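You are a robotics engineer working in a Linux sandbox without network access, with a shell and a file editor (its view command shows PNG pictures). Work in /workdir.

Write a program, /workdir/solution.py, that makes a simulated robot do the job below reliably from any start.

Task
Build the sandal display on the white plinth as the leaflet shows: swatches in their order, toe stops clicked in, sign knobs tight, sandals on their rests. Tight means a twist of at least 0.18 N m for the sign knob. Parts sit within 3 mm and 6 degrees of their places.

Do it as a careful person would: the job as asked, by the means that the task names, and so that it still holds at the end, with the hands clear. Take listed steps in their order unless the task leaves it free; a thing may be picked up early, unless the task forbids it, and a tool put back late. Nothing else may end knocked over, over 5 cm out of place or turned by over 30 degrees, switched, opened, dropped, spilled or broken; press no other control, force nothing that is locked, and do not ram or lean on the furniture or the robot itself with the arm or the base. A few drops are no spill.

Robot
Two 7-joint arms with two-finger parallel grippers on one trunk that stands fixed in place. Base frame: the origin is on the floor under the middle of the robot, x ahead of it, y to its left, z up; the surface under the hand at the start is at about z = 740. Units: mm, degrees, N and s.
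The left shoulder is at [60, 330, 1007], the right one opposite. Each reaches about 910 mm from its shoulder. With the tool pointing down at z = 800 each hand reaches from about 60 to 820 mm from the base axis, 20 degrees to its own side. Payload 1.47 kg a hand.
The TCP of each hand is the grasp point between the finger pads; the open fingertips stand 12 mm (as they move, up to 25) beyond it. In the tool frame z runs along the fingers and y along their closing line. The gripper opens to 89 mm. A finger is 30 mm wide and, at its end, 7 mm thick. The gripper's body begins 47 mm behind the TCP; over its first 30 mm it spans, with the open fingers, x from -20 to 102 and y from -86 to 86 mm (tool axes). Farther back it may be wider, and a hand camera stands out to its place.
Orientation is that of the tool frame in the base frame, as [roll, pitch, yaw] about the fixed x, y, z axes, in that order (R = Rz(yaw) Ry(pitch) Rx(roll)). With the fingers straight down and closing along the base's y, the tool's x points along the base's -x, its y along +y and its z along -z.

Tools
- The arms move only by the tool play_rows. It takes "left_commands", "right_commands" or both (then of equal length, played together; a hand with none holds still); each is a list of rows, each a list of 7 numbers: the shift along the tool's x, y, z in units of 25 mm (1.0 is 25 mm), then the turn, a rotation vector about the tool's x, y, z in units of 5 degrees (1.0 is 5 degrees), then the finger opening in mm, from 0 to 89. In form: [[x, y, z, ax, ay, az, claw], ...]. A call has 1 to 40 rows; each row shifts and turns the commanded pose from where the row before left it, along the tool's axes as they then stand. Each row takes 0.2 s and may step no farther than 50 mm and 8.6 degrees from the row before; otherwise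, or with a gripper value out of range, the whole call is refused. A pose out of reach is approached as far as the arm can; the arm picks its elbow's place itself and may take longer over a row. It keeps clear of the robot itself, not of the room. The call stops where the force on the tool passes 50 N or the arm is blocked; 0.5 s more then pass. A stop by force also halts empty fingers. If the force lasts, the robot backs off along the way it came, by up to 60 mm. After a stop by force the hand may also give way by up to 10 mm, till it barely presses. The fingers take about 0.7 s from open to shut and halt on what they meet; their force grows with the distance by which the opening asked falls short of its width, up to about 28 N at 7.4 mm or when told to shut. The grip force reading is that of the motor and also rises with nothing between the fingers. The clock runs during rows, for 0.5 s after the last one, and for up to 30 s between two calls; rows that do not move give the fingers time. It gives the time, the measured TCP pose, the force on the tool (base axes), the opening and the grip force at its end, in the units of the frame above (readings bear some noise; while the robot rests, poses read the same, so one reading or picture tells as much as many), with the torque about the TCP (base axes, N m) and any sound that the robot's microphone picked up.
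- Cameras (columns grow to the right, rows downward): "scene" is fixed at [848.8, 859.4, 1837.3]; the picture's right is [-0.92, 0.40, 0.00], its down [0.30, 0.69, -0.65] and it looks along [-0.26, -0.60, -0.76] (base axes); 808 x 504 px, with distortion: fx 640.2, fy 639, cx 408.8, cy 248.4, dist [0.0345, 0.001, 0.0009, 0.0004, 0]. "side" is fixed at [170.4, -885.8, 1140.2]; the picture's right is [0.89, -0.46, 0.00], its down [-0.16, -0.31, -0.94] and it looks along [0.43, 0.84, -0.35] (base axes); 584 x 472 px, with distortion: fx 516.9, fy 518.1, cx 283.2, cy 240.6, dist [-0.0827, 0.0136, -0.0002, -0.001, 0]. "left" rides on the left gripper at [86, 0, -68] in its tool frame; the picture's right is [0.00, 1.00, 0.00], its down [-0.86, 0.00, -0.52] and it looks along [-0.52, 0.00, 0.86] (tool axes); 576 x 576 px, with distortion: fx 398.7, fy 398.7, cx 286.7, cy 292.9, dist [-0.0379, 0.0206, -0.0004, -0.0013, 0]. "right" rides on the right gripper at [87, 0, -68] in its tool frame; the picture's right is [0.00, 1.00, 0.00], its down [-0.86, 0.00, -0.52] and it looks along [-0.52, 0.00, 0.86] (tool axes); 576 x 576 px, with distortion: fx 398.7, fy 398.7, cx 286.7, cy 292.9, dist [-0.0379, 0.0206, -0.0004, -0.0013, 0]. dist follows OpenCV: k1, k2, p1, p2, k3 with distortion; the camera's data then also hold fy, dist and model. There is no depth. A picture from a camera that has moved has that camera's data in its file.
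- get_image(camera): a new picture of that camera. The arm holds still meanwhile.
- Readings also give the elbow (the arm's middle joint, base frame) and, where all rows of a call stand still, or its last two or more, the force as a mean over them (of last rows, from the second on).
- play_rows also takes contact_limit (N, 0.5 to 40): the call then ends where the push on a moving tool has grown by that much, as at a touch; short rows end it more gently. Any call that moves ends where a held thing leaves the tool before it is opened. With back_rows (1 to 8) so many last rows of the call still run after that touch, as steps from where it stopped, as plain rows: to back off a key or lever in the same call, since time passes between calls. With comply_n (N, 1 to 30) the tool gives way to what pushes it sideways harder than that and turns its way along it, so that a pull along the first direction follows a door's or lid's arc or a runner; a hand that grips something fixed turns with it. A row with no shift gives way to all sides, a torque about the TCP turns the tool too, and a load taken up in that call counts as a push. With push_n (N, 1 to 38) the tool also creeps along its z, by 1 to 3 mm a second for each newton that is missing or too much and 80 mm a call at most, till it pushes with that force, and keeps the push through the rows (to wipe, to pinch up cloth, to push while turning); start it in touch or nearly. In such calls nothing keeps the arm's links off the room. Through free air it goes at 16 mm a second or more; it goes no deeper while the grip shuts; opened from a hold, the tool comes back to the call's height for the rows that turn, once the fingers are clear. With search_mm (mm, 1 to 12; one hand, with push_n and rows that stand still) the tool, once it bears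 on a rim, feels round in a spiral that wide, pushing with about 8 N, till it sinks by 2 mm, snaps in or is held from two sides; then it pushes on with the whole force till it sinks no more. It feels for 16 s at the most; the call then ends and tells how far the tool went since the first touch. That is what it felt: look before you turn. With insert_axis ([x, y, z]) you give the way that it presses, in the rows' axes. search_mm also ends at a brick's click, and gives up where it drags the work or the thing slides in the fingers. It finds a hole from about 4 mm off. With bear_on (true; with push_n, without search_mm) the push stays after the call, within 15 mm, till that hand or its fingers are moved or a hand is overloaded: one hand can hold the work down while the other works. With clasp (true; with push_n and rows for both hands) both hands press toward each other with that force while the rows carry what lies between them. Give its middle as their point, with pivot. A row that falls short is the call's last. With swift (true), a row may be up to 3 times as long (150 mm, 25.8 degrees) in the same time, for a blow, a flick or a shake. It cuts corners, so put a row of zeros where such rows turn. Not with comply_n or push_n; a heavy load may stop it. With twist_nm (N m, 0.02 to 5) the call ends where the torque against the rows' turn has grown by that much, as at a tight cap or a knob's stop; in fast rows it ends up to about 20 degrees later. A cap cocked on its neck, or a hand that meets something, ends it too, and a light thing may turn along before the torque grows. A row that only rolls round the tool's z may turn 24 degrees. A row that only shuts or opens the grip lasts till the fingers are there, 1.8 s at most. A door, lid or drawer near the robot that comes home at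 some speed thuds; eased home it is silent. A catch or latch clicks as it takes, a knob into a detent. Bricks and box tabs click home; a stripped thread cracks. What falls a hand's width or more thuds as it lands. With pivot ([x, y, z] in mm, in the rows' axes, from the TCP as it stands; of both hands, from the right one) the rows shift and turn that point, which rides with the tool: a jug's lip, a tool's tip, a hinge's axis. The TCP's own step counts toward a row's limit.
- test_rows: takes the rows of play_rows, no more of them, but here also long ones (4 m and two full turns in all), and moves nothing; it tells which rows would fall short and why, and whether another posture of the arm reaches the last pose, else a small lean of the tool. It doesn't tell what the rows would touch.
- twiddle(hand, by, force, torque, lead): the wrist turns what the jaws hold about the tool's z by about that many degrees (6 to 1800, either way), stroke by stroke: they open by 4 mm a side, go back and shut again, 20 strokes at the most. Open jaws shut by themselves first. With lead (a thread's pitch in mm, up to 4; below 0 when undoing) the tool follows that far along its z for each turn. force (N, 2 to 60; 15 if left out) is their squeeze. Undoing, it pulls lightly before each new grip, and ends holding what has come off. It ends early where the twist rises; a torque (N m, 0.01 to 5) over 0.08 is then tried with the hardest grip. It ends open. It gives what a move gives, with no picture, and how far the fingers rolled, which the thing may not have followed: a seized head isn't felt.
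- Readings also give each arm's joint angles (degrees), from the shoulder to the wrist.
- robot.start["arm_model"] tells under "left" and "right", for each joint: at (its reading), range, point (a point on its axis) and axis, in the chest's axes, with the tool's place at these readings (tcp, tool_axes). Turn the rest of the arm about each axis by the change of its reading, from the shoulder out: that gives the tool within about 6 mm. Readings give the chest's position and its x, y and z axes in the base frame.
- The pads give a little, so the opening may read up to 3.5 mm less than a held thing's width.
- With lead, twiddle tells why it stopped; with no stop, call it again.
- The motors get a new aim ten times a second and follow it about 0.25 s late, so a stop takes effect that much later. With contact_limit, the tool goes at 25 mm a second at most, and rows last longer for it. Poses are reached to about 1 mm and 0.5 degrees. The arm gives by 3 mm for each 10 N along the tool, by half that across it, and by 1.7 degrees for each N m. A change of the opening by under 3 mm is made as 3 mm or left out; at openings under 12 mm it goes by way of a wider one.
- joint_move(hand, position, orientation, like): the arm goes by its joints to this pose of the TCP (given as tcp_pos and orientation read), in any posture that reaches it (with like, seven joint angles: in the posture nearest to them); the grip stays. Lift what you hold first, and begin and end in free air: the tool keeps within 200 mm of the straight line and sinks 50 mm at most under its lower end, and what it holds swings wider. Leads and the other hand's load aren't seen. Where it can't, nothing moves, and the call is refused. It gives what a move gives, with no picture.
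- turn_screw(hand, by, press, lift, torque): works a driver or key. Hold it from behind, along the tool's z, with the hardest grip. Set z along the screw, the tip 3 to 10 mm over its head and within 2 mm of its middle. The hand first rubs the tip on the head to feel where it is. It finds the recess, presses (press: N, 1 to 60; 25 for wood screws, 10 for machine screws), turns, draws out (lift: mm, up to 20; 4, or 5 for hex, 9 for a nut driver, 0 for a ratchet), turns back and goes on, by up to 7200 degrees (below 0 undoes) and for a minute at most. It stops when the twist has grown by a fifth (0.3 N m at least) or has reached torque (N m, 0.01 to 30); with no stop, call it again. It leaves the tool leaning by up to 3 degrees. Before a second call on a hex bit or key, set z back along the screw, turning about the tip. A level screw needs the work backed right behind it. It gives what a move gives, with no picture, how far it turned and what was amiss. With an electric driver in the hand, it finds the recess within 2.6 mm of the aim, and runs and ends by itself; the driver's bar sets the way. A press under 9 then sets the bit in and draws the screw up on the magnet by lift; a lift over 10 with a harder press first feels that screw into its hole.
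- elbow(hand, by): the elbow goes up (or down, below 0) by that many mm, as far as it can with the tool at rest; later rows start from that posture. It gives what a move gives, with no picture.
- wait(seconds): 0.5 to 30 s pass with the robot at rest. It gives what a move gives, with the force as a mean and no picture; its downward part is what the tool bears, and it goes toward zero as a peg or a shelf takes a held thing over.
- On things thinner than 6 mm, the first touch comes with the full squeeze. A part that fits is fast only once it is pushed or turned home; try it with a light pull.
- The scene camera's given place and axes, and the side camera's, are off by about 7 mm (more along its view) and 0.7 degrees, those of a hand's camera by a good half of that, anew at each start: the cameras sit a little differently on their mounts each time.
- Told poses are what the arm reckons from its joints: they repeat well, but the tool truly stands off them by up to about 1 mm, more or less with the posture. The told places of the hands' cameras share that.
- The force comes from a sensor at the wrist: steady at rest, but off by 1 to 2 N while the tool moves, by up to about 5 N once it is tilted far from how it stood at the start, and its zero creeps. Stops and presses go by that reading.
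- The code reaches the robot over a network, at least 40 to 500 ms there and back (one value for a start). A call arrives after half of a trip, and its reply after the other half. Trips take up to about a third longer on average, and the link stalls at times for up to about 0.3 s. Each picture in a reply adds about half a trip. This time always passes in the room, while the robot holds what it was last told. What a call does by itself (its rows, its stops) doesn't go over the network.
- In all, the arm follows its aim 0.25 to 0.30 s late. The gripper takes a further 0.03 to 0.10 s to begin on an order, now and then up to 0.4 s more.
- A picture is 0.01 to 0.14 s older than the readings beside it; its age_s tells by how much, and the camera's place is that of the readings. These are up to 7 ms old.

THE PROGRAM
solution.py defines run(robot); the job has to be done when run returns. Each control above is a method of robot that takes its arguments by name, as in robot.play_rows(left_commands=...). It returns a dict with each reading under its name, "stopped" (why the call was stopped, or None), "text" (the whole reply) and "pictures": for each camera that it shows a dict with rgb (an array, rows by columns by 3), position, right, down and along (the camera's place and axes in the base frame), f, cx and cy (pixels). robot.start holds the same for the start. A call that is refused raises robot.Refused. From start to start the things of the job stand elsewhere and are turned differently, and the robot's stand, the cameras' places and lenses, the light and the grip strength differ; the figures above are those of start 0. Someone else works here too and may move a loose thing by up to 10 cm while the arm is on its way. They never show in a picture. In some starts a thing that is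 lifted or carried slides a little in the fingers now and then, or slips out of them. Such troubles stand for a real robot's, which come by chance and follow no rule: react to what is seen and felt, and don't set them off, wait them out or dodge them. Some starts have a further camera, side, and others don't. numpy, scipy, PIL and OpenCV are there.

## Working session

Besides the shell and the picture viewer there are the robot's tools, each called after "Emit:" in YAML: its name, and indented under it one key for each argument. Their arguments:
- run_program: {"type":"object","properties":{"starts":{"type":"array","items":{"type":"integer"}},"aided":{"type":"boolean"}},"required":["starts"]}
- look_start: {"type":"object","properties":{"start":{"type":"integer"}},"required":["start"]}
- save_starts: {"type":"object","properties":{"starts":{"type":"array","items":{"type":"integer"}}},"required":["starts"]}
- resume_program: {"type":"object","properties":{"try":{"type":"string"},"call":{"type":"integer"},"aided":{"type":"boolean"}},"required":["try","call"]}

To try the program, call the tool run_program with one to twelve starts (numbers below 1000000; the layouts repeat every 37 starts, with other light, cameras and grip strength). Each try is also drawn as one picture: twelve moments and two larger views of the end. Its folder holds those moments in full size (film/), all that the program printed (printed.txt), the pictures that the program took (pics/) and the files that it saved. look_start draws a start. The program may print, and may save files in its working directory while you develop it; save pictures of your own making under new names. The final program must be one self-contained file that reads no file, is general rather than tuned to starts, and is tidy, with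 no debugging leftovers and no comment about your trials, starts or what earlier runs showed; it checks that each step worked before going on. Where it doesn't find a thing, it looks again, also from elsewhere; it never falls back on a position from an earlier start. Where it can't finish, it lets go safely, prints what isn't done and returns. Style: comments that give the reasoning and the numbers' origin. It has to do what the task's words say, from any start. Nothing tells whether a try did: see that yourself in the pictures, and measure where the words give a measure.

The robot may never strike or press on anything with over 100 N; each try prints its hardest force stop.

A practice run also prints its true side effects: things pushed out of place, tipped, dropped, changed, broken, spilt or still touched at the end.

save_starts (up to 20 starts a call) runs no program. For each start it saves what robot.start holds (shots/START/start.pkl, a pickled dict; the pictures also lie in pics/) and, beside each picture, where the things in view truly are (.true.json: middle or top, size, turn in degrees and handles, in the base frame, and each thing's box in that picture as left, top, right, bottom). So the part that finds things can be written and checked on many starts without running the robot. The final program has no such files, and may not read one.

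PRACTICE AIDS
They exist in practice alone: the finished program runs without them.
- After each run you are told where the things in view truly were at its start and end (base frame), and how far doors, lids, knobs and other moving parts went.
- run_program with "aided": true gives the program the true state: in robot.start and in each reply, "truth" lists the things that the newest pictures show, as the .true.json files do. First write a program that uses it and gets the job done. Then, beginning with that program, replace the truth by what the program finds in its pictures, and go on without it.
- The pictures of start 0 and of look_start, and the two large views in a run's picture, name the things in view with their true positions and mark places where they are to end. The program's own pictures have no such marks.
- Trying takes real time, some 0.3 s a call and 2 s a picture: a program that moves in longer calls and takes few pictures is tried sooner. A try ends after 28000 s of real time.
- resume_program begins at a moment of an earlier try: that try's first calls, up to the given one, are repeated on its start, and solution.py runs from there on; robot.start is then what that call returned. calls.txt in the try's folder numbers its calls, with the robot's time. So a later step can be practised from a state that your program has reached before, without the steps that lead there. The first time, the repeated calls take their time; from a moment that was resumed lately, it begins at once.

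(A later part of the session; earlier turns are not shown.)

```bash
cd /workdir; cat src/f_parts.py
```

```text
# ----------------------------------------------------------------------------------------------
# The parts: how each can lie, how it can be gripped, and how it is found.
# ----------------------------------------------------------------------------------------------


class Grip:
    """A tool pose in a part's frame, the width between the pads, and a cost in seconds.

    The hand may close in rolled a little to one side; the pads then tip the part square to them."""

    def __init__(self, tool, width, cost, roll=0.0):
        self.tool, self.width, self.cost = tool, width, cost
        self.closing_in = turned(tool, spin(X * roll), apply(tool, Z * (fingertip(width) - 5)))


def grips(width, patch, tips, angles, frame=np.eye(4), cost=0.0):
    """Grips that close along a frame's y on a patch, given by its half width along x and its range along z.

    tips are the x and the z that the middle of the fingertips' edge may have. At angle 0 the
    fingers come down the frame's z. Only what lies 2 mm inside the pads' rim counts as held."""
    x, z = np.meshgrid(np.linspace(-patch[0], patch[0], 9), np.linspace(*patch[1], 25))
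    points, out = np.c_[x.ravel(), np.zeros(x.size), z.ravel()], []
    for turn, x, z in itertools.product(angles, *tips):
        axes = tool_axes(0, turn)
        across, _, along = ((points - (x, 0, z)) @ axes).T
        share = np.mean((np.abs(across) < 13) & (along < -2) & (along > -36))
        if share > 0.15:
            tool = frame @ pose((x, 0, z) - fingertip(width) * axes[:, 2], axes)
            out.append(Grip(tool, width, cost + 0.08 * abs(turn) + 0.15 * abs(x) + 3 * max(0.45 / share - 1, 0) ** 2))
    return out


def both_ways(width, patch, tips, angles, frame, cost=0.0):
    """The same grips with the camera on either side."""
    return [grip for turn in (0, 180) for grip in grips(width, patch, tips, angles, frame @ pose(R=spin(Z * turn)), cost)]


def clear_grips(holds, shape):
    """Those of some equally wide grips to which the hand can come without running into the part itself."""
    tools, hand = np.array([grip.tool for grip in holds]), hand_boxes(holds[0].width + 6)
    gaps = np.min([clearance(moved(hand, backed(tools, mm)), shape.boxes) for mm in (0, 20)], axis=0)
    return [grip for grip, gap in zip(holds, gaps) if gap > 0.5]


def flipped(shape, turn):
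    """The motion that turns a part about the middle of its main box."""
    return turned(np.eye(4), spin(turn), shape.boxes[0, 0])


class Part:
    def __init__(self, name, shape, colour, holds, lies, turns=1, doubles=(), proof=0.38):
        """lies are the turns that lay it down from upright. It is alike in so many turns about
        its z (24 stands for a round part), and nearly alike when turned into one of its doubles.
        It counts as seen where the pictures bear out the share proof of its edges."""
        self.name, self.shape, self.colour, self.turns, self.proof = name, shape, colour, turns, proof
        self.grips = [grip for width in {grip.width for grip in holds}
                      for grip in clear_grips([grip for grip in holds if grip.width == width], shape)]
        self.lies = [spin(turn) for turn in lies]
        self.doubles = [flipped(shape, turn) for turn in doubles]
        self.stands = shape.size.max() < 60 and shape.size.min() > 19      # by itself, on a flat top
        self.straight = shape.boxes[0, 1].max() > 25                       # has long, straight edges
        self.play = (0.5, 0.5, 0.1, 0.1, 0.1, 1)       # how far it can shift and turn in its seat
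        self.pose = None
        self.sure = False                      # whether it has been seen there from close by
        self.lost_at = None                    # where to begin a search
        self.seats = []                        # poses that it may have slid back into when it fell

    def boxes(self):
        return moved(self.shape.boxes, self.pose)

    def middle(self):
        return apply(self.pose, self.shape.middle)

    def alike(self):
        return pose(R=spin(np.arange(self.turns)[:, None] * Z * 360 / self.turns))

    def miss(self, target):
        """How far it is from a pose: mm at its middle, and degrees."""
        off = np.linalg.norm(self.middle() - apply(target, self.shape.middle))
        if self.turns == 24:
            return off, angle(self.pose[:3, 2], target[:3, 2])
        return off, np.linalg.norm(spin_of((inverse(self.pose) @ target @ self.alike())[:, :3, :3]), axis=1).min()

    def tilt(self):
        return angle(self.pose[:3, 2], Z)

    def lose(self, at, seats=()):
        self.pose, self.sure, self.lost_at, self.seats = None, False, at, list(seats)

    def evidence(self, T, views, obstacles):
        """Pixels of edge that speak for a pose, less those that are missing.

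        Each view is fitted by itself, so that the cameras' own small errors do not count."""
        total = 0.0
        for view in views:
            own = fit(self.shape, T, [view], obstacles, (2, 2, 2, 4, 4, 4), (4, 3, 2, 2))[0]
            match = Match(self.shape, own, view, grown(obstacles, -0.8), 2)
            total += match.support(width=0.7) - 0.35 * match.length.sum()
            if self.name == 'sign':
                total += 500 * lettering(own, view, obstacles)
        return total


def lettering(T, view, obstacles):
    """Correlation of the sign's face with the ink of its words, which both faces bear alike."""
    ink = np.array(list('16545627844326645652002863237524736857620155563773353666459636664694496443795862'), float)
    face = np.sign(apply(inverse(T), view.eye)[0])
    y, z = np.meshgrid(np.linspace(-98.75, 98.75, len(ink)) * face, np.arange(20, 37, 2))
    points = apply(T, np.stack([np.full(y.shape, 7 * face), y, z], -1))
    shown = view.shows(points[4], obstacles)
    if shown.sum() < 40 or abs(unit(view.eye - points[4, 40]) @ T[:3, 0]) < 0.3:
        return 0.0
    return np.corrcoef(view.sample(view.picture(), view.project(points))[..., 0].mean(0)[shown], ink[shown])[0, 1]


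UP, OVER = (0, 0, 0), (0, 180, 0)
ACROSS = pose(R=spin(Z * 90))
SLANTS = (0, 10, -10, 20, -20, 30, -30, 38, -38, 45, -45, 55, -55)
ALL_ROUND = SLANTS + (180,) + tuple(sign * turn for turn in (5, 15, 70, 90, 102, 112, 125, 135, 145) for sign in (1, -1))
OFF_CENTRE = (0, 6, -6, 10.5, -10.5)


def rolled(width, patch, height):
    """Grips for a round part so close to a pole that the hand must lean past it sideways."""
    return [Grip(grip.tool, width, grip.cost + 10, roll) for roll in (10, -10)
            for grip in grips(width, patch, ((11.5, -11.5), (height,)), (0, 5, -5, 10, -10))]


def end_to_end(height):
    """Grips on the two ends of a round part that lies on its side; they serve to fetch it nearer."""
    return grips(height, (5, (-5, 5)), ((0, 8, -8), (-9, -5)), (0,), pose((0, 0, height / 2), spin(X * 90)), 6)


def swatch(colour):
    side = (0, (1.3, 19.5))
    holds = grips(26, side, (OFF_CENTRE, (6, 10, 12.7, 14.5)), ALL_ROUND) + rolled(26, side, 11) + end_to_end(24)
    return Part(f'{colour} swatch', swatch_shape(colour), colour, holds, [UP, (0, 27, 0), (0, 90, 0)], 24, [OVER])


def holder():
    patch, tips = (12, (0, 26)), (OFF_CENTRE, (6, 10.5, 13, 17))
    holds = grips(24, patch, tips, ALL_ROUND, ACROSS) + grips(50, patch, tips, ALL_ROUND, cost=1.5)
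    holds += [grip for turn in (0, 180) for grip in both_ways(
        26, (13, (-12, 12)), ((0,), (-8, -3)), SLANTS[:9], pose((0, 0, 13), spin(Z * turn) @ spin(Y * 90)) @ ACROSS, 6)]
    return Part('ticket holder', holder_shape(), 'black', holds, [UP, (0, 90, 0), (90, 0, 0)], 2,
                [(0, 90, 0), (0, 180, 0), (0, 270, 0)])


def ticket():
    holds = both_ways(2, (13, (28, 42)), ((0,), (26,)), SLANTS[:7], ACROSS)
    return Part('ticket', ticket_shape(), 'yellow', holds, [(0, 90, 0)])


def post(name, height):
    holds = grips(16, (8, (height - 20, height)), ((0, 5, -5), (height - 20, height - 14)), SLANTS + (65, -65))
    return Part(name, post_shape(height), None, holds, [], 4, [OVER])


def rest(name):
    holds = [grip for x, cost in ((7, 0), (-20, 2), (30, 2)) for grip in both_ways(
        54, (13, (-8, 0)), ((0,), (-11,)), SLANTS[:9], pose((x, 0, rest_top(x))), cost)]
    return Part(name, rest_shape(), 'brown', holds, [(0, -1, 0), (0, 20, 0)])


def stop(name):
    holds = grips(12.7, (0, (0, 21.5)), ((0, 6, -6), (7, 11, 14)), SLANTS + (65, -65))
    return Part(name, stop_shape(), 'brass', holds, [(0, 90, 0)], 24, [OVER])


def pole(name):
    holds = [grip for z, cost in ((110, 0), (85, 2)) for grip in grips(
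        12, (6, (z, z + 20)), ((0, 6, -6), (z,)), SLANTS[5:] + (65, -65), cost=cost)]
    return Part(name, pole_shape(), None, holds, [], 4, [OVER])


def sign():
    """It is taken by its faces, or by its long edges where it lies flat."""
    holds = []
    for y in (0, 25, -25, 50, -50, 75, -75):
        holds += grips(14, (13, (34, 56)), ((0,), (32, 38, 44)), SLANTS + (50, -50, 62, -62), pose((0, y, 0)) @ ACROSS,
                       (y / 30) ** 2)
        holds += both_ways(56, (13, (-7, 7)), ((0,), (-4, 0)), SLANTS[:9], pose((0, y, 28), spin(Y * 90)) @ ACROSS,
                           15 + (y / 30) ** 2)
    return Part('sign', sign_shape(), 'teal', holds, [UP, (0, 90, 0)], 2, [OVER])


def knob(name):
    rim = (0, (6, 20))
    holds = grips(27, rim, (OFF_CENTRE, (6.5, 10, 13)), ALL_ROUND) + rolled(27, rim, 9) + end_to_end(20)
    return Part(name, knob_shape(), 'black', holds, [UP, (0, 45, 0), (0, 90, 0), OVER], 24, proof=0.27)


def sandal(name, side):
    holds = both_ways(51, (13, (0, 14)), ((0,), (3, 7)), SLANTS[:9], sandal_waist(side))
    return Part(name, sandal_shape(side), 'tan', holds, [UP])


def guesses(part, views, kit, area, count, heights):
    """Resting poses, at these heights over the table, whose footprints cover the part's colour in the views."""
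    cell = 3.0
    x, y = np.meshgrid(np.arange(*area[0], cell), np.arange(*area[1], cell), indexing='ij')
    floor, found = floor_height(x, y), []
    compact = part.shape.size.max() < 60
    for lie, height in itertools.product(part.lies, heights):
        body = (corners(part.shape.boxes).reshape(-1, 3) - part.shape.middle) @ lie.T
        points = apply(kit, np.stack([x, y, floor + height - body[:, 2].min()], -1))
        votes, seen = np.zeros(x.shape, np.float32), np.full(x.shape, 0.3, np.float32)
        for view in views:
            shown = view.shows(points.reshape(-1, 3)).reshape(x.shape)
            votes += view.sample(view.colour(part.colour), view.project(points)) * shown
            seen += shown
        votes /= seen
        for yaw in range(0, 360 // part.turns if abs(lie[2, 2]) > 0.999 else 360, 45 if compact else 10):
            reach = int(np.linalg.norm(body[:, :2], axis=1).max() / cell) + 5
            outline = (body @ spin(Z * yaw).T)[:, 1::-1] / cell + reach
            inside = np.zeros((2 * reach + 1,) * 2, np.uint8)
            cv2.fillConvexPoly(inside, cv2.convexHull(outline.round().astype(np.int32)), 1)
            around = cv2.dilate(inside, np.ones((7, 7))) - inside
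            kernel = inside / inside.sum() - 0.6 * around / around.sum()
            score = cv2.filter2D(votes, -1, kernel, borderType=cv2.BORDER_CONSTANT)
            for _ in range(count):
                i, j = np.unravel_index(score.argmax(), score.shape)
                found.append((score[i, j], pose(points[i, j], kit[:3, :3] @ spin(Z * yaw) @ lie) @ pose(-part.shape.middle)))
                score[np.hypot(x - x[i, j], y - y[i, j]) < 28] = 0
    found.sort(key=lambda entry: -entry[0])
    return [T for score, T in found[:(250 if compact else 14) * count] if score > max(0.1, 0.35 * found[0][0])]


def straight_edges(views, colour, shortest, longest):
    """The two ends of each straight edge in space that at least three of the views agree on."""
    finder, rays, found = cv2.createLineSegmentDetector(), [], [np.zeros((0, 2, 3))]
    for view in views:
        images = [view.rgb[..., 0], view.rgb[..., 2]] + ([view.colour(colour) * 90] if colour else [])
        ends = [finder.detect(image.astype(np.uint8))[0] for image in images]
        ends = np.vstack([lines for lines in ends if lines is not None]).reshape(-1, 2, 2)
        ends = ends[(np.linalg.norm(ends[:, 0] - ends[:, 1], axis=1) > 18)
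                    & (view.sample(view.news, np.linspace(ends[:, 0], ends[:, 1], 9)).mean(0) > 0.5)]
        rays.append(view.rays(ends).reshape(-1, 2, 3))

    def overlap(ends, view, segments):
        """How much of each edge and each segment coincide along the segment, as the view has them."""
        toward = unit(ends - view.eye) - segments[:, None, 0]
        along = segments[:, 1] - segments[:, 0]
        low, high = np.moveaxis(np.sort((toward * along[:, None]).sum(-1) / (along ** 2).sum(1)[:, None], axis=-1), -1, 0)
        return (np.minimum(high, 1) - np.maximum(low, 0)) / (np.maximum(high, 1) - np.minimum(low, 0))

    planes = [unit(np.cross(ends[:, 0], ends[:, 1])) for ends in rays]
    for a, b in itertools.combinations(range(len(views)), 2):
        depth = ((views[b].eye - views[a].eye) @ planes[b].T)[:, None] / np.einsum('nek,mk->nme', rays[a], planes[b])
        ends = views[a].eye + depth[..., None] * rays[a][:, None]
        length = np.linalg.norm(ends[..., 0, :] - ends[..., 1, :], axis=-1)
        ends = ends[(length > shortest) & (length < longest) & (depth.min(-1) > 60) & (depth.max(-1) < 800)
                    & (np.abs(planes[a] @ planes[b].T) < 0.99) & (overlap(ends, views[b], rays[b]) > 0.45)]
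        agreed = np.zeros(len(ends), bool)
        for c in set(range(len(views))) - {a, b}:
            off = np.abs(unit(ends - views[c].eye) @ planes[c].T).max(1) * views[c].focal[0]
            agreed |= ((off < 6) & (overlap(ends[:, None], views[c], rays[c]) > 0.25)).any(1)
        found.append(ends[agreed])
    return np.vstack(found)


def poses_on_edges(part, views, kit, area):
    """Poses, however tilted, that lay a long edge of the part's main box on a straight edge in the views."""
    middle, half, *axes = part.shape.boxes[0]
    frame = pose(middle, np.roll(axes, 2 - half.argmax(), axis=0).T)           # its z runs along the long edges
    across, length = np.roll(half, 2 - half.argmax())[:2], 2 * half.max()
    edges = straight_edges(views, part.colour, 0.35 * length, 1.15 * length)
    x, y, z = apply(inverse(kit), edges.mean(1)).T
    edges = edges[(x > area[0][0]) & (x < area[0][1]) & (y > area[1][0]) & (y < area[1][1]) & (z < 200)]
    along = np.vstack([edges[:, 1] - edges[:, 0], edges[:, 0] - edges[:, 1]])
    level = unit(np.cross(Z, along) + 1e-6 * Y)
    lines = pose(np.tile(edges.mean(1), (2, 1)), np.stack([np.cross(level, unit(along)), level, unit(along)], -1))
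    spare = np.maximum(length - np.linalg.norm(along, axis=1), 0)[:, None] / 2 * Z
    return np.concatenate([lines @ pose(R=spin(Z * roll)) @ pose((*(across * corner), 0) + end * spare) @ inverse(frame)
                           for roll in range(0, 360 // part.turns, 30) for end in (1, -1)
                           for corner in itertools.product((1, -1), repeat=2)])


def poses_on_end(kit, area):
    """A bar that drops foot first may stay standing anywhere."""
    x, y, yaw = np.mgrid[area[0][0]:area[0][1]:4, area[1][0]:area[1][1]:4, 0:90:30].reshape(3, -1)
    return kit @ pose(np.c_[x, y, floor_height(x, y)], spin(yaw[:, None] * Z))


def likeliest(part, poses, views, obstacles):
    """Of many poses, a few distinct ones whose edges run most like the pictures' edges there."""
    shape, score = part.shape, np.zeros(len(poses))
    points, steps = (values[shape.sharp][::max(1, shape.sharp.sum() // 70)] for values in (shape.points, shape.steps))
    for view in views:
        blue = np.log(view.picture()[..., 2] + 20)
        gx, gy = cv2.Sobel(blue, -1, 1, 0), cv2.Sobel(blue, -1, 0, 1)
        # Directions at twice their angle, so that an edge counts alike whichever side is the brighter.
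        grain = np.dstack([gy * gy - gx * gx, -2 * gx * gy]) / (np.hypot(gx, gy) + 0.3)[..., None] ** 2
        grain = cv2.GaussianBlur(grain, (0, 0), 2) * (view.news * view.open)[..., None]
        grain[[0, -1]] = grain[:, [0, -1]] = 0
        for at in range(0, len(poses), 3000):
            some = poses[at:at + 3000]
            here, ahead, inner = (view.project(p @ np.swapaxes(some[:, :3, :3], 1, 2) + some[:, None, :3, 3])
                                  for p in (points, points + steps, 0.7 * points + 0.3 * shape.middle))
            u, v = np.moveaxis(unit(ahead - here), -1, 0)
            score[at:at + 3000] += (view.sample(grain, here) * np.dstack([u * u - v * v, 2 * u * v])).sum(2).mean(1)
            if part.colour:
                score[at:at + 3000] += 0.5 * view.sample(view.colour(part.colour), inner).mean(1)
    poses, kept = poses[np.argsort(-score)[:6000]], []
    poses = poses[clearance(moved(grown(shape.boxes, -4), poses), obstacles, 1) > 0]
    while len(poses) and len(kept) < 45:
        kept.append(poses[0])
        apart = (poses - poses[0])[:, :3] @ np.c_[shape.vertices, np.ones(len(shape.vertices))].T
        poses = poses[np.abs(apart).max((1, 2)) > 7]
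    return kept


def sightings(part, views, kit, obstacles, area, count, fallen=False):
    """Distinct places where the part may be, as (share of its edges found, pose), the best first.

    A fallen part may lean on anything, or sit in a seat again; that search needs discounted views."""
    def fitted(T, reaches):
        point = apply(T, part.shape.middle)
        near = sorted((view for view in views if view.shows(point[None])[0]),
                      key=lambda view: np.linalg.norm(view.eye - point))[:4]
        if not near:
            return 0.0, T
        scale = max(1.0, 350 / np.linalg.norm(near[0].eye - point))
        T, share, length = fit(part.shape, T, near, obstacles, ANY_POSE if fallen else (20, 20, 3, 12, 12, 20),
                               (scale * reaches[0],) + reaches)
        # Little of an outline proves little, and nothing stands in the table or hangs in the air.
        low = apply(inverse(kit) @ T, part.shape.vertices)
        over = (low[:, 2] - floor_height(low[:, 0], low[:, 1])).min()
        share *= min(1.0, length / 200) * ramp(over, -12, -3) * (1.0 if fallen else ramp(over, 45, 25))
        if fallen:
            share *= ramp(clearance(moved(part.shape.boxes, T)[None], obstacles)[0], 14, 6)
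            share *= ramp(np.mean([view.shows(apply(T, part.shape.points)).mean() for view in near]), 0.3, 0.7)
        return share, T

    def distinct(entries, each):
        kept = []
        for share, T in sorted(entries, key=lambda entry: -entry[0]):
            point = apply(T, part.shape.middle)
            if share > 0.15 and sum(np.linalg.norm(apply(other, part.shape.middle) - point) < 15 for _, other in kept) < each:
                kept.append((share, T))
        return kept

    poses = guesses(part, views, kit, area, count, (0, 18, 36) if fallen else (0,)) if part.colour else []
    if fallen:
        poses += part.seats
        if part.straight:
            poses += likeliest(part, poses_on_edges(part, views, kit, area), views, obstacles)
        if part.straight and not part.colour:
            poses += likeliest(part, poses_on_end(kit, area), views, obstacles)[:15]
    rough = distinct([fitted(T, (7, 3)) for T in poses], 4)
    return distinct([fitted(T, (3, 2, 2)) for _, T in rough[:6 * count]], 1)
```

```bash
cd /workdir; cat src/h_bench.py
```

```text
# ----------------------------------------------------------------------------------------------
# The bench: what is known to stand where, and how to look at it.
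# ----------------------------------------------------------------------------------------------

TABLE_HEIGHT = 740.0                   # as the task states it
WHOLE_TABLE = ((-210, 345), (-600, 500))


class Bench:
    def __init__(self, robot):
        self.link = Link(robot)
        self.arms = self.left, self.right = Arm(self.link, 'left'), Arm(self.link, 'right')
        self.plinth, self.fixtures = plinth_shape(), fixture_boxes()
        self.kit = None
        self.parts = []
        # Till they are seen, the leaflet may be anywhere behind the board, and the parts anywhere on it.
        self.leaflet = box((0, 250), (-280, 390), (-20, 330), pose((220, 0, -20), spin(Y * 30)))
        self.unseen = np.vstack([box((-220, 300), (-500, 500), (-40, 50)),
                                 box((-60, 100), (380, 440), (0, 195)), box((-60, 100), (-440, -380), (0, 195))])

    def other(self, arm):
        return self.right if arm is self.left else self.left

    def nearer(self, point):
        """The arm for a place; the one that is already at work keeps it if the place is near the middle."""
        return min(self.arms, key=lambda arm: np.linalg.norm(point - arm.shoulder) + 60 * self.parked(arm))

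    def things(self, without=()):
        """Boxes of all that stands on the table."""
        boxes = [moved(self.fixtures, self.kit)]
        boxes += [part.boxes() for part in self.parts if part.pose is not None and part not in without]
        return np.vstack(boxes)

    def surroundings(self, without=()):
        if self.kit is None:
            return box((200, 1500), (-1500, 1500), (0, TABLE_HEIGHT + 215))
        # Other people's things begin 80 mm beyond the board's right edge: small cubes, then taller ones.
        zones = np.vstack([self.leaflet, self.unseen, box((105, 290), (-700, -517), (-40, 3)),
                           box((-300, 600), (-1200, -700), (-40, 200))])
        boxes = [self.things(without), moved(zones, self.kit)]
        # A fallen part may stand in a seat again, or lean on something near the place of its fall.
        for part in self.parts:
            boxes += [moved(part.shape.boxes, T) for T in part.seats]
            if part.seats and part.pose is None:
                half, foot = 0.6 * part.shape.size.max(), (*part.lost_at[:2], self.kit[2, 3])
                boxes.append(box((-half, half), (-half, half), (-40, half), pose(foot)))
        return np.vstack(boxes)

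    def obstacles(self, arm, without=()):
        return np.vstack([self.surroundings(without), grown(self.other(arm).own_boxes(), 10)])

    def way_to(self, arm, T, opening=None, tries=0):
        start, obstacles, hand = arm.stance(), self.obstacles(arm), arm.hand()
        for goal in arm.stances(T):
            ends = start, goal, hand, hand if opening is None else hand_boxes(opening), obstacles
            way = arm.route(*ends) or arm.detour(*ends, tries)
            if way and arm.reaches(way):
                return way
        return None

    def go(self, arm, T, opening=None):
        way = self.way_to(arm, T, opening, 1000)
        if not way:
            self.unwind(arm)
            way = self.way_to(arm, T, opening, 2000)
        if not way:
            raise Trouble(f'the {arm.name} arm finds no free way')
        arm.follow(way, opening)

    def unwind(self, arm):
        """To an easy posture, high over the arm's own side, from which most ways are open."""
        here = arm.stance()
        for out, up in ((430, 60), (380, 130), (480, 0)):
            place = arm.shoulder + out * unit((here.p - arm.shoulder) * (1, 1, 0)) + Z * up
            heading = arm.bearing(place) + np.clip(here.heading - arm.bearing(here.p), -90, 90)
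            way = self.way_to(arm, pose(place, tool_axes(heading)), tries=600)
            if way:
                return arm.follow(way)
        log('no unwind')  #DEV

    def berth_of(self, arm):
        """Out to its own side and high up, where the other arm has the whole plinth."""
        return arm.shoulder + (250, arm.side * 260, 90)

    def parked(self, arm):
        return np.linalg.norm(arm.tool()[:3, 3] - self.berth_of(arm)) < 30

    def park(self, arm):
        place = self.berth_of(arm)
        for attempt in range(2):
            if self.parked(arm):
                return
            here = arm.stance()
            roll = np.clip(here.heading - arm.bearing(here.p), -120, 120)
            for turn in (roll, 0, -roll):
                way = self.way_to(arm, pose(place, tool_axes(arm.bearing(place) + turn)))
                if way:
                    return arm.follow(way)
            self.unwind(arm)
        raise Trouble(f'the {arm.name} arm finds no way aside')

    def use(self, arm):
        self.park(self.other(arm))
        return arm

    def discount(self, views, without=()):
        """Make the views pass over the edges of all that is known."""
        things = [(part.shape, part.pose) for part in self.parts if part.pose is not None and part not in without]
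        for view in views:
            view.discount(things, *(moved(boxes, self.kit) for boxes in (self.fixtures[1:], TABLE_TOP, self.leaflet)))

    def snap(self, arm):
        view = arm.view()
        view.others = self.other(arm).own_boxes(with_load=False)
        keep(view, arm, self)  #DEV
        return view

    def look(self, arm, points, distance, prefer=None, without=(), leans=(-20, 0, 20, 40)):
        """A picture of some points from about that distance.

        prefer(sight, tools) gives further costs, in seconds, for the lines of sight on offer."""
        points = np.atleast_2d(points)
        middle = (points.min(0) + points.max(0)) / 2
        rolls, leans, scales = np.reshape(np.meshgrid(np.arange(-165, 166, 22), leans, (1, 1.25, 1.6, 2)), (3, -1))
        axes = tool_axes(arm.bearing(middle) + rolls, leans)
        sight = axes @ CAMERA[:3, 2]
        tools = pose(middle - sight * (distance * scales)[:, None] - axes @ CAMERA[:3, 3], axes)
        gaps, strain = arm.room(tools, hand_boxes(WIDE_OPEN), self.obstacles(arm))
        cost = 4 * strain + 12 * (scales - 1) + np.where(gaps < 13, np.inf, 0)
        cost += prefer(sight, tools) if prefer else 0
        here, things = arm.stance(), grown(self.things(without), -1) if self.kit is not None else ()
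        for k in np.nonzero(np.isfinite(cost))[0]:
            eye = apply(tools[k], CAMERA[:3, 3])
            cost[k] += 25 * np.mean(ray_lengths(eye, points - eye, things) < 1)
            cost[k] += 0.6 * here.seconds_to(Stance.near(tools[k], arm.bearing(middle) + rolls[k]))
        for attempt in range(16):
            k = cost.argmin()
            way = np.isfinite(cost[k]) and self.way_to(arm, tools[k], WIDE_OPEN)
            if way:
                arm.follow(way, WIDE_OPEN)
                return self.snap(arm)
            cost += 6 * (np.linalg.norm(spin_of(axes[k].T @ axes), axis=1) < 30)
            cost[k] = np.inf
            if attempt == 7:
                self.unwind(arm)
        raise Trouble(f'the {arm.name} arm finds no place to look from')

    def find_kit(self):
        """Find the plinth, learn from it how the hands' cameras truly sit, and survey the board."""
        height = TABLE_HEIGHT - TABLE_Z
        first = [View(self.link.robot.start['pictures'][arm.name], arm.told(), arm.width(), arm.seat)
                 for arm in self.arms]
        kit = find_plinth(self.plinth, first, height)
        for arm, x in ((self.left, 500), (self.right, 500), (self.left, 650), (self.right, 400)):
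            if kit is None:
                first.append(self.look(self.use(arm), (x, 60 * arm.side, height), 480, leans=(10, 25, 40)))
                kit = find_plinth(self.plinth, first[::-1], height)
        if kit is None:
            raise Trouble('the plinth was not found')
        self.kit, views, touches = kit, [], []
        for arm in self.arms:
            self.use(arm)
            rolls = np.array([-140, -70, 0, 70, 140])
            if arm.stance().heading > arm.bearing(kit[:3, 3]):
                rolls = rolls[::-1]
            own = []
            for roll, lean in zip(rolls, (10, 45, -5, 40, 15)):
                wanted = tool_axes(arm.bearing(kit[:3, 3]) + roll, lean)
                own.append(self.look(arm, kit[:3, 3], 330, leans=(-5, 10, 25, 45), prefer=lambda sight, tools: (
                    np.linalg.norm(spin_of(wanted.T @ tools[:, :3, :3]), axis=1))))
            arm.seat.white = white_of(own, self.kit)
            self.kit, found = calibrate(self.plinth, self.kit, own, self.fixtures, False)
            if np.median(found) < 0.4:
                raise Trouble(f'the {arm.name} camera does not show the plinth well enough')
            touches.append(self.touch_plinth(arm))
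            views += self.survey(arm) + own
        self.kit[2, 3] = np.mean(touches)
        for arm, touch in zip(self.arms, touches):
            arm.seat.offset[2] = self.kit[2, 3] - touch
        for view in views:
            view.update()
        # The survey sees the plinth from far aside, which tells its turn from that of the cameras.
        for _ in range(2):
            self.kit = calibrate(self.plinth, self.kit, views, self.fixtures, True)[0]
        log('kit', self.kit[:3, 3], round(yaw_of(self.kit), 2), touches, [arm.seat.offset for arm in self.arms])  #DEV
        return views

    def touch_plinth(self, arm):
        """The height of the plinth's top as this arm reckons it, by a light touch of the fingertips."""
        spot, opening = apply(self.kit, (-70, 0, 0)), 40.0
        here = arm.stance()
        heading = arm.bearing(spot) + np.clip(here.heading - arm.bearing(here.p), -120, 120)
        self.go(arm, pose(spot + Z * 110, tool_axes(heading)), opening)
        arm.straight_to(pose(spot + Z * (fingertip(opening) + 10), tool_axes(heading)))
        if not arm.shift(Z * -22, mm=1.5, contact_limit=3)['stopped']:
            raise Trouble('the plinth is not where it was seen')
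        height = arm.told()[2, 3] - fingertip(arm.width())
        arm.shift(Z * 100)
        return height

    def survey(self, arm):
        """Four pictures of the arm's half of the board, each slanted another way."""
        views = []
        for x, y, slant in ((-130, 370, (0.15, -0.1)), (-40, 330, (-0.3, 0.35)), (70, 340, (0.35, 0.3)), (170, 330, (0, -0.1))):
            wanted = unit((slant[0], slant[1] * arm.side, -1))
            views.append(self.look(arm, apply(self.kit, (x, y * arm.side, BOARD_Z)), 400, leans=(0, 15, 30, 45),
                                   prefer=lambda sight, tools: 0.4 * angle(sight, wanted)))
        return views

    def read_leaflet(self):
        """Find where the leaflet stands, and read the swatches' order, far to near, from its plan."""
        shape, views = leaflet_shape(), []

        def facing(sight, tools):
            return 0.5 * angle(sight, (0.8, 0, -0.6))

        def best(poses, doubt, reaches):
            return max((fit(shape, T, views, (), doubt, reaches) for T in poses), key=lambda result: result[1])

        for arm, y in ((self.right, 0), (self.left, 60), (self.right, -80)):
            views.append(self.look(self.use(arm), apply(self.kit, (300, y, 70)), 400, facing, leans=(-40, -25, -10)))
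            # Its long lines tell distance and turn wherever it stands sideways; that is scanned next.
            T = best([self.kit @ pose((x, 0, TABLE_Z + 3), spin(Z * yaw)) for x in range(205, 311, 15)
                      for yaw in range(-12, 13, 4)], ON_SURFACE, (12, 7, 3))[0]
            T = best([T @ pose(Y * aside) for aside in range(-240, 241, 6)], ON_SURFACE, (5, 3))[0]
            T, share, _ = best([T], (9, 9, 2, 1, 2, 5), (6, 4, 3, 2, 2))
            log('leaflet', (inverse(self.kit) @ T)[:3, 3], yaw_of(T), share)  #DEV
            if share > 0.5:
                self.leaflet = grown(moved(shape.boxes, inverse(self.kit) @ T), 5)
                view = self.look(arm, apply(T, on_leaflet(0.77, 0.15)), 200, facing, leans=(-40, -25, -10, 5))
                order = swatch_order(view, fit(shape, T, [view], (), (2, 2, 1, 0.3, 0.3, 0.3), (6, 4, 3, 2, 2))[0])
                if order:
                    return order
        raise Trouble('the leaflet could not be read')

    def spot(self, parts, views):
        """Give those of the parts a pose that the views show at a place not taken by another."""
        offers, things = [], self.things()
        for shape in {part.shape for part in parts}:
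            alike = [part for part in parts if part.shape is shape]
            count = 8 if alike[0].colour == 'black' else 2 + len(alike)
            offers += [(share, T, shape) for share, T in sightings(alike[0], views, self.kit, things, WHOLE_TABLE, count)]
        for share, T, shape in sorted(offers, key=lambda offer: -offer[0]):
            waiting = [part for part in parts if part.shape is shape and part.pose is None]
            if waiting and share > 0.3 and self.vacant(shape, T):
                waiting[0].pose, waiting[0].sure = T, False
                log('spot', waiting[0].name, share, self.where(waiting[0]))  #DEV

    def where(self, part):  #DEV
        return apply(inverse(self.kit), part.middle()).round(1), round(part.tilt(), 1), round(yaw_of(part.pose), 1), truth_error(part)  #DEV

    def vacant(self, shape, T):
        others = [part.boxes() for part in self.parts if part.pose is not None]
        return not others or clearance(grown(moved(shape.boxes, T), -5)[None], np.vstack(others))[0] > 0

    def searches(self, part):
        """Ever wider searches, as pictures and the area to scan: round the place of loss, then the whole table."""
        if part.lost_at is not None:
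            x, y, _ = apply(inverse(self.kit), part.lost_at)
            point, views = apply(self.kit, (x, y, BOARD_Z)), []
            for distance in (380, 300):
                for _ in range(3):
                    views.append(self.look(self.use(self.nearer(point)), point, distance, from_new_side(views, 40),
                                           leans=(-15, 0, 15, 30, 45)))
                yield views, ((x - 240, x + 240), (y - 240, y + 240))
        for arm in sorted(self.arms, key=self.parked):
            for y in (330, 90):
                views = []
                for x in (-110, 190, -50, 130, 40):
                    views.append(self.look(self.use(arm), apply(self.kit, (x, y * arm.side, BOARD_Z)), 400,
                                           from_new_side(views, 35), leans=(-15, 0, 15, 30, 45)))
                yield views, (WHOLE_TABLE[0], (y * arm.side - 260, y * arm.side + 260))

    def confirm(self, part, view, doubt=(0.5, 0.5, 0.4, 1, 1, 2)):
        """Whether a picture shows the part about where it is thought to be; if so, refine its pose.

        One picture tells little along its line of sight, so only clear evidence shifts the pose."""
        T, share, length = fit(part.shape, part.pose, [view], self.things([part]), doubt, (12, 8, 5, 3, 2, 2))
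        log('confirm', part.name, share, length, (T - part.pose)[:3, 3], spin_of(T[:3, :3] @ part.pose[:3, :3].T))  #DEV
        show(part, T, view, self, 'confirm %.2f' % share)  #DEV
        if share < part.proof or length < 60:
            return False
        part.pose = T
        return True

    def close_look(self, part, views):
        points = apply(part.pose, part.shape.middle + np.vstack([np.eye(3), -np.eye(3)]) * part.shape.size * 0.3)
        distance = 150 + 0.65 * part.shape.size.max()
        views.append(self.look(self.use(self.nearer(part.middle())), points, distance, from_new_side(views, 45), [part]))

    def examine(self, part):
        """Close pictures from several sides tell the part's pose, and that it is this part.

        The dark parts are told apart here: a place that shows another one is handed over to it."""
        views, x, y = [], *apply(inverse(self.kit), part.middle())[:2]
        reach = 45 + part.shape.size.max() / 2
        area = ((x - reach, x + reach), (y - reach, y + reach))
        rivals = {other.shape: other for other in self.parts if other.colour == part.colour == 'black' and not other.sure}
        self.close_look(part, views)
        for _ in range(4):
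            self.close_look(part, views)
            near = [other for other in self.parts if other.pose is not None and other.colour == part.colour == 'black'
                    and np.linalg.norm(other.middle() - part.middle()) < 20]
            things = self.things(near + [part])
            if not part.colour:
                self.discount([view for view in views if view.news is None], [part])
            T, share, length = fit(part.shape, part.pose, views, things, (8, 8, 3, 6, 6, 8))
            offers = [(share * min(1.0, length / 200) + 0.02, T, part)]
            if part.colour and (share < 0.5 or not part.sure):
                for kind in {**rivals, part.shape: part}.values():
                    offers += [(share, T, kind) for share, T in sightings(kind, views, self.kit, things, area, 2)
                               if np.linalg.norm(apply(T, kind.shape.middle) - part.middle()) < 30]
            share, T, kind = max(offers, key=lambda offer: offer[0])
            log('examine', part.name, [(k.name, round(s, 2), round(angle(P[:3, 2], Z))) for s, P, k in offers])  #DEV
            for view in views[-2:]: show(kind, T, view, self, 'examine %.2f' % share)  #DEV
            if share < kind.proof:
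                if len(views) < 3:
                    continue
                return False
            if kind is not part:
                self.hand_over(kind.shape, T)
                return False
            if part.sure or not part.doubles:
                break
            poses = [T] + [T @ double for double in part.doubles]
            # Parts come upright unless they have toppled, so that pose needs less proof.
            scores = [part.evidence(P, views, things) + 25 * (P[2, 2] > 0.8) for P in poses]
            part.pose = T = fit(part.shape, poses[np.argmax(scores)], views, things, reaches=(4, 3, 2, 2))[0]
            log('doubles', np.round(scores))  #DEV
            if np.diff(np.sort(scores))[-1] > 22:
                break
        part.pose, part.sure, part.seats = levelled(T, part), True, []
        log('located', part.name, self.where(part))  #DEV
        return True

    def hand_over(self, shape, T):
        """One of the parts of this shape that has not been seen from close by is at T."""
        unsure = [part for part in self.parts if part.shape is shape and not part.sure]
        if unsure:
            part = min(unsure, key=lambda p: 0 if p.pose is None else np.linalg.norm((p.pose - T)[:3, 3]))
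            part.pose = T

    def locate(self, part):
        """Make sure where a part is: by a close look where it is thought to be, or else at what a search turns up."""
        if part.pose is not None:
            if self.examine(part):
                return
            part.lose(part.middle())
        for views, area in self.searches(part):
            self.discount(views)
            offers = sightings(part, views, self.kit, self.things(), area, 6 if part.colour == 'black' else 3, fallen=True)
            log('search', part.name, [(round(share, 2), apply(inverse(self.kit) @ T, part.shape.middle).round()) for share, T in offers[:4]])  #DEV
            tried = []
            for share, T in offers:
                point = apply(T, part.shape.middle)
                new = all(np.linalg.norm(point - other) > part.shape.size.max() / 2 for other in tried)
                if new and len(tried) < 3 and share > 0.27 and self.vacant(part.shape, T):
                    tried.append(point)
                    part.pose = T
                    if self.examine(part):
                        return
                    part.pose = None
        raise Trouble(f'the {part.name} was not found')

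    def check_plinth(self):
        """The board is loose. If it has been pushed, all that stands on it has gone along; returns that motion."""
        views, arm = [], self.use(min(self.arms, key=self.parked))
        for _ in range(2):
            views.append(self.look(arm, self.kit[:3, 3], 380, from_new_side(views, 40), leans=(0, 15, 30, 45)))
        things = self.things()[3:]
        starts = [self.kit] + [T for T in [find_plinth(self.plinth, views, self.kit[2, 3])] if T is not None]
        T, share, _ = max((fit(self.plinth, T, views, things, ON_SURFACE, (16, 10, 5, 3, 2, 2)) for T in starts),
                          key=lambda result: result[1])
        motion = T @ inverse(self.kit)
        log('plinth', round(share, 2), (T - self.kit)[:3, 3], round(yaw_of(motion), 2))  #DEV
        if share > max(0.3, 0.08 + fit(self.plinth, self.kit, views, things, (0.1,) * 6, (2,))[1]) and (
                np.linalg.norm((T - self.kit)[:3, 3]) > 1.5 or abs(yaw_of(motion)) > 0.5):
            for part in self.parts:
                if part.pose is not None and floor_height(*apply(inverse(self.kit), part.middle())[:2]) > TABLE_Z:
                    part.pose = motion @ part.pose
                part.seats = [motion @ seat for seat in part.seats]
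            self.leaflet, self.kit = moved(self.leaflet, inverse(T) @ self.kit), T
            return motion
        return np.eye(4)


def swatch_order(view, leaflet):
    """The colours of the five dots in the leaflet's plan, or None if they are not clear.

    Only the dots' differences from their mean count, so cast, exposure and blur drop out."""
    dots = apply(leaflet, on_leaflet(0.7225, np.linspace(0.1937, 0.0567, 5)))
    seen, known = (np.log(rgb + 6) - np.log(rgb + 6).mean(0) for rgb in (
        view.sample(view.picture(), view.project(dots)[None])[0], np.array(list(PRINTED.values()), float)))
    order = linear_sum_assignment(-seen @ known.T)[1]
    likeness = np.corrcoef(seen.ravel(), known[order].ravel())[0, 1]
    log('order', order, likeness)  #DEV
    return [list(PRINTED)[k] for k in order] if likeness > 0.85 and view.shows(dots).all() else None


def from_new_side(views, degrees):
    """A preference for lines of sight that are steep, yet that far from all earlier ones."""
    def prefer(sight, tools):
        short = sum(np.maximum(degrees - angle(sight, view.camera[:3, 2]), 0) for view in views)
        return 0.4 * short + 0.08 * np.maximum(angle(sight, -Z) - (35 if views else 0), 0)
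    return prefer


def levelled(T, part):
    """A round part that lies or leans, turned about its own axis so that its y is level."""
    if part.turns < 24 or angle(T[:3, 2], Z) < 4:
        return T
    return T @ pose(R=spin(Z * np.degrees(np.arctan2(T[2, 1], T[2, 0]))))
```

```bash
cd /workdir; sed -n '150,400p' runs/029_start196/log.txt | grep -v '> play_rows' | grep -E 'EXP|press|search|board|touch|seated|miss|TROUBLE' | cut -c1-170
```

```text
 408  715      search 9s [ 0.66 -1.19 -0.69] [-1.05  0.18  0.2 ] [-0.9  0.1  0.1]
 415  724 EXP ticket holder (0, -1.3) 1 touch [ 0.36 -1.19  1.51] [-0.15 -0.22  0.  ] [-0.9 -0.1 -0.2] zero [-0.9 -0.2 -0.5]
 422  733 EXP ticket holder (2, 0) 1 touch [1.66 0.21 7.61] [ 0.35 -0.02 -0.1 ] [-0.9 -0.1  0.2] zero [-0.7  0.1 -0.5]
 423  735      press 2s [1.56 0.61 7.31] [-0.35 -0.12 -0.1 ] [-0.8  1.1  4.5]
 424  739      search 6s [-0.24 -0.69 -0.89] [-0.65  0.18 -0.2 ] [0.1 0.1 0.5]
 431  748 EXP ticket holder (-1.5, 1.5) 2 touch [-1.54  1.91  7.31] [ 0.05 -0.02 -0.2 ] [-0.5  0.2 -0.4] zero [-0.8  0.1 -0.5]
 432  749      press 2s [-0.94  1.81  7.01] [0.05 0.08 0.3 ] [-1.9 -1.2  7.2]
 433  756      search 8s [-0.54 -1.49 -0.49] [-1.25 -0.22 -0.3 ] [-0.5  0.6  0. ]
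 440  766 EXP ticket holder (0, -3) 2 touch [-0.44 -2.39  6.61] [ 0.05 -0.22  0.2 ] [-1.   0.2  0.4] zero [-0.8  0.  -0.5]
 441  767      press 2s [-0.34 -1.89 -0.59] [-0.35 -0.12  0.1 ] [-5.7  0.1 11.7]
 443  768 board [[615.0, 355.0], [670.0, 355.0], [615.0, -465.0], [670.0, -465.0]]
 447  774   touch 6.0 of 8.0 [-1.3 -0.9  0. ]
 448  777   search -0.8 [-0.44 -0.69 -0.79]
 448  777   seated -0.8 [-0.44 -0.69 -0.79] [-0.6 -0.5  1.2]
 451  780 miss ticket holder 0.9 0.7 {err [ 0.43  1.08 -0.28] tilt 1/0 yaw -180/90}
 451  780 miss ticket 520.8 4.7 {err [-1.71 -0.61 -0.79] tilt 4/6 yaw -0/-90}
 465  799 board [[615.0, 355.0], [670.0, 355.0], [615.0, -465.0], [670.0, -465.0]]
 471  808 EXP ticket (1.3, 0) 0 touch [ 1.78  0.06 10.89] [-0.17 -0.44 -0.14] [-0.1  0.1  0.3] zero [-0.3  0.  -0.3]
 472  810      press 2s [ 2.08 -0.74 10.89] [-0.17 -0.74 -0.14] [-0.7  1.2  7.6]
 473  817      search 9s [-2.52 -0.04  0.19] [-1.27 -2.14 -0.52] [-0.2  0.   1.3]
 477  823 EXP ticket (-1.3, 0) 2 touch [-0.82  0.16 10.39] [0.23 0.06 0.06] [0.  0.  0.7] zero [0.  0.2 0.2]
 478  825      press 2s [ 0.08 -0.44 10.19] [ 0.23 -0.04  0.06] [-1.8  1.3  8.2]
 479  831      search 8s [-0.52 -2.84 -0.21] [-0.97 -0.35 -0.04] [-0.4  0.4  0.5]
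 486  840 EXP ticket (0, 1.3) 2 touch [ 0.28  1.66 10.49] [ 0.03 -0.04 -0.04] [-0.2  0.2  0.4] zero [-0.4  0.4 -0.2]
 487  842      press 2s [ 0.68  1.16 10.49] [ 0.13  0.06 -0.14] [-1.9  1.8  7.7]
 488  852      search 12s [ 2.18 -1.54  0.19] [-0.68  1.05  0.55] [-0.7  0.   0.6]
 495  862 EXP ticket (0, -1.3) 1 touch [ 0.48 -1.34 10.49] [ 0.23  0.26 -0.44] [-0.4 -0.1  0.4] zero [-0.1  0.1 -0.1]
 496  863      press 2s [ 0.68 -1.84 10.39] [ 0.33 -0.04 -0.34] [-0.8  1.4  8.3]
 497  867      search 5s [ 0.68 -1.64 -0.41] [-1.17  0.25 -0.05] [-0.5 -0.2  1. ]
 502  874 EXP ticket (2, 0) 1 touch [ 1.78 -0.74 10.59] [-0.17 -0.14 -0.04] [-0.2  0.3  1. ] zero [0.  0.1 0. ]
 503  875      press 2s [ 2.18 -1.44 10.59] [-0.37 -0.25 -0.04] [-0.6  0.8  8. ]
 504  880      search 6s [-1.42 -0.74 -0.41] [-0.47 -0.35 -0.04] [-0.4 -0.3  1.4]
 510  888 EXP ticket (-1.5, 1.5) 2 touch [-1.42  1.06 10.19] [ 0.13 -0.24 -0.04] [0.4 0.4 0.7] zero [-0.2 -0.1 -0.1]
 511  889      press 2s [-1.02  0.56 10.09] [ 0.13 -0.34 -0.04] [-1.1  1.4  8.1]
 512  896      search 8s [-3.12 -0.84  0.09] [-1.96 -2.35 -0.1 ] [0.2 0.2 1.1]
 519  905 EXP ticket (0, -3) 2 touch [ 1.08 -3.34 10.79] [0.13 0.16 0.06] [0.1 0.2 1.1] zero [-0.3 -0.2  0.1]
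 520  907      press 2s [ 1.38 -3.54 10.69] [-0.17  0.05  0.06] [-1.2  1.8  8.5]
 521  911      search 6s [-1.92 -0.54 -0.41] [-0.56 -1.05  0.26] [-0.2  0.5  1.4]
 523  912 board [[615.0, 355.0], [670.0, 355.0], [616.0, -465.0], [671.0, -465.0]]
 528  920   touch 10.8 of 11.0 [-0.1 -0.2  0.5]
 529  926   search -0.4 [ 0.98 -2.44 -0.41]
 529  926   seated -0.4 [ 0.98 -2.44 -0.41] [-0.5  0.2  0.6]
 533  930 miss ticket 2.1 4.2 {err [-0.36  0.84 -0.32] tilt 1/7 yaw 4/-90}
 533  930 miss short post 360.8 0.0 {err [ 0.33  0.4  -0.3 ] tilt 0/0 yaw -0/90}
 544  947 board [[597.0, -4.0], [670.0, 355.0], [616.0, -465.0], [671.0, -465.0]]
 547  953 EXP short post (1.3, 0) 0 touch [ 1.28  0.07 22.78] [-0.05 -0.28  0.05] [0.2 0.2 0.6] zero [ 0.2  0.2 -0.2]
 548  954      press 2s [ 1.78 -0.13 22.68] [-0.36 -0.54 -0.1 ] [-1.3  0.8  8.1]
 549  962      search 10s [-2.02 -0.23  0.98] [ 0.05 -0.63  0.35] [-0.1 -0.2  0.5]
 556  972 EXP short post (-1.3, 0) 2 touch [-1.52  0.17 15.98] [-0.05 -0.28 -0.05] [-0.1 -0.1  0.1] zero [-0.3 -0.3 -0.1]
 561  979 EXP short post (0, 1.3) 2 touch [ 0.28  1.37 22.88] [-0.05 -0.28 -0.15] [-0.1 -0.3  0.3] zero [ 0.2 -0.1 -0.1]
 562  980      press 2s [ 0.68  1.07 22.78] [-0.26 -0.54 -0.1 ] [-1.4  1.   7.2]
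 563  986      search 7s [-2.32  0.27  0.58] [-0.55 -0.63  0.35] [ 0.2 -1.   0.7]
 570  996 EXP short post (0, -1.3) 1 touch [ 0.58 -1.23 22.78] [-0.15 -0.02 -0.1 ] [ 0.4 -0.4  0.8] zero [-0.1 -0.1  0. ]
 571  997      press 2s [ 0.58 -1.53 22.78] [-0.16 -0.45 -0.25] [-0.5  0.2  7. ]
 572 1006      search 10s [-1.22 -0.43  0.78] [ 0.35  0.32 -0.1 ] [ 0.1 -0.8  0.9]
 579 1015 EXP short post (2, 0) 1 touch [ 2.88  0.07 22.58] [-0.05  0.15  0.  ] [0.1 0.2 0.3] zero [ 0.3 -0.3  0. ]
 580 1017      press 2s [ 2.98  0.17 22.38] [-0.35 -0.11 -0.15] [-1.3  0.7  8.3]
 581 1026      search 10s [-2.22 -0.03  0.58] [-0.15 -0.11  0.25] [ 0.  -0.3  0.8]
 585 1032 EXP short post (-1.5, 1.5) 2 touch [-1.52  0.77 16.48] [-0.15 -0.11  0.25] [-0.1 -0.7  0. ] zero [-0.2 -0.4 -0.2]
 589 1037 EXP short post (0, -3) 2 touch [ 0.38 -2.73 22.28] [-0.05 -0.11 -0.25] [0.3 0.  0.5] zero [-0.3  0.5 -0.4]
 590 1039      press 2s [ 1.08 -2.93 22.58] [-0.36 -0.28 -0.35] [0.2 0.4 6.5]
 591 1052      search 14s [-0.62 -0.23  0.48] [0.33 1.11 0.65] [-0.1 -0.4  1.2]
 593 1053 board [[595.0, -4.0], [670.0, 355.0], [616.0, -465.0], [671.0, -465.0]]
 598 1060   touch 22.2 of 22.5 [0.4 0.  1. ]
 599 1066   search 0.1 [-1.92 -0.13  0.08]
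 599 1066   seated 0.1 [-1.92 -0.13  0.08] [ 0.8 -0.1  0.6]
 602 1068 miss short post 1.1 1.8 {err [0.27 1.32 0.15] tilt 1/0 yaw 91/90}
 602 1068 miss long post 360.8 0.0 {err [-0.68  0.41  0.35] tilt 0/0 yaw -0/90}
 620 1096   touch 21.2 of 22.5 [ 0.  -0.9 -1.7]
 621 1099   search 0.1 [ 0.44 -0.4   0.1 ]
 621 1099   seated 0.1 [ 0.44 -0.4   0.1 ] [-0.5 -0.9 -1.1]
 624 1102 miss long post 0.3 0.7 {err [0.57 0.3  0.08] tilt 1/0 yaw -90/90}
 624 1102 miss left shoe rest 281.3 1.5 {err [ 1.09  0.39 -0.3 ] tilt 3/4 yaw 0/-180}
 641 1130 board [[594.0, -6.0], [670.0, 355.0], [595.0, -105.0], [671.0, -465.0]]
 647 1138 EXP left shoe rest (1.3, 0) 0 touch [ 1.61 -0.59 18.26] [-0.16  0.38  0.3 ] [-0.5  0.2  0.4] zero [ 0.  -0.2 -0.6]
 648 1140      press 2s [ 2.01 -0.59 18.16] [-0.35  0.18  0.3 ] [-0.9  0.8  7.7]
 649 1148      search 9s [-1.69  1.01  0.86] [-1.45 -1.83  0.28] [-0.1 -0.3  1.1]
 656 1157 EXP left shoe rest (-1.3, 0) 2 touch [-0.99 -0.19 18.66] [0.25 0.08 0.3 ] [0.1 0.4 1. ] zero [ 0.4 -0.1 -0.4]
 657 1158      press 2s [-0.49 -0.39 18.36] [-0.05 -0.02  0.2 ] [-1.2  0.4  6.8]
 658 1162      search 5s [-1.59 -0.59  0.66] [-0.35 -1.42  0.3 ] [-0.3 -0.7  0.5]
 665 1171 EXP left shoe rest (0, 1.3) 2 touch [ 0.11  1.11 18.46] [-0.25  0.38 -0.3 ] [-0.3 -0.2  0.5] zero [-0.1  0.2 -0.6]
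 666 1173      press 2s [ 0.41  0.81 18.46] [-0.15  0.18 -0.3 ] [-0.2  0.1  6.5]
 667 1181      search 10s [-2.09 -1.99  0.66] [ 0.54 -1.12 -0.19] [-0.2 -0.1  0.9]
 674 1190 EXP left shoe rest (0, -1.3) 1 touch [ 0.41 -2.09 17.26] [ 0.15 -0.22  0.3 ] [-0.2 -0.1 -0.5] zero [ 0.3 -0.1 -0.3]
 675 1192      press 2s [ 0.61 -1.79  4.16] [ 0.15 -0.32  0.3 ] [-0.1 -0.2 -0.4]
 682 1201 EXP left shoe rest (2, 0) 1 touch [ 2.41 -0.69 18.56] [ 0.15 -0.32 -0.2 ] [ 0.  -0.1  0.7] zero [-0.2  0.  -0.8]
 683 1203      press 2s [ 2.51 -0.69 18.56] [ 0.04 -0.52 -0.2 ] [-0.5  0.5  6.6]
 684 1210      search 9s [-2.19 -1.99  0.96] [ 0.04 -1.82 -0.1 ] [0.3 0.1 0.1]
 691 1220 EXP left shoe rest (-1.5, 1.5) 2 touch [-1.29  1.21 18.46] [-0.15  0.18 -0.2 ] [-0.2  0.3  1.2] zero [ 0.  -0.2 -0.4]
 692 1221      press 2s [-0.89  1.11 18.36] [-0.55 -0.02 -0.2 ] [-0.9 -0.1  6.7]
 693 1231      search 12s [-0.49 -4.19  0.76] [ 1.35 -0.22 -0.2 ] [-0.2  0.4  0.6]
 700 1241 EXP left shoe rest (0, -3) 2 touch [ 0.01 -2.19 11.86] [0.05 0.08 0.3 ] [ 0.   0.2 -0.5] zero [-0.1 -0.1 -0.5]
 702 1242 board [[594.0, -5.0], [670.0, 355.0], [595.0, -105.0], [671.0, -465.0]]
 704 1245   touch 11.9 of 18 [ 0.   0.1 -0.5]
 705 1247   seated 0.6 [ 0.71 -0.99  0.56] [-0.2 -0.3  0.5]
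 708 1250 miss left shoe rest 1.5 0.3 {err [1.55 0.81 0.58] tilt 5/5 yaw 0/-180}
```

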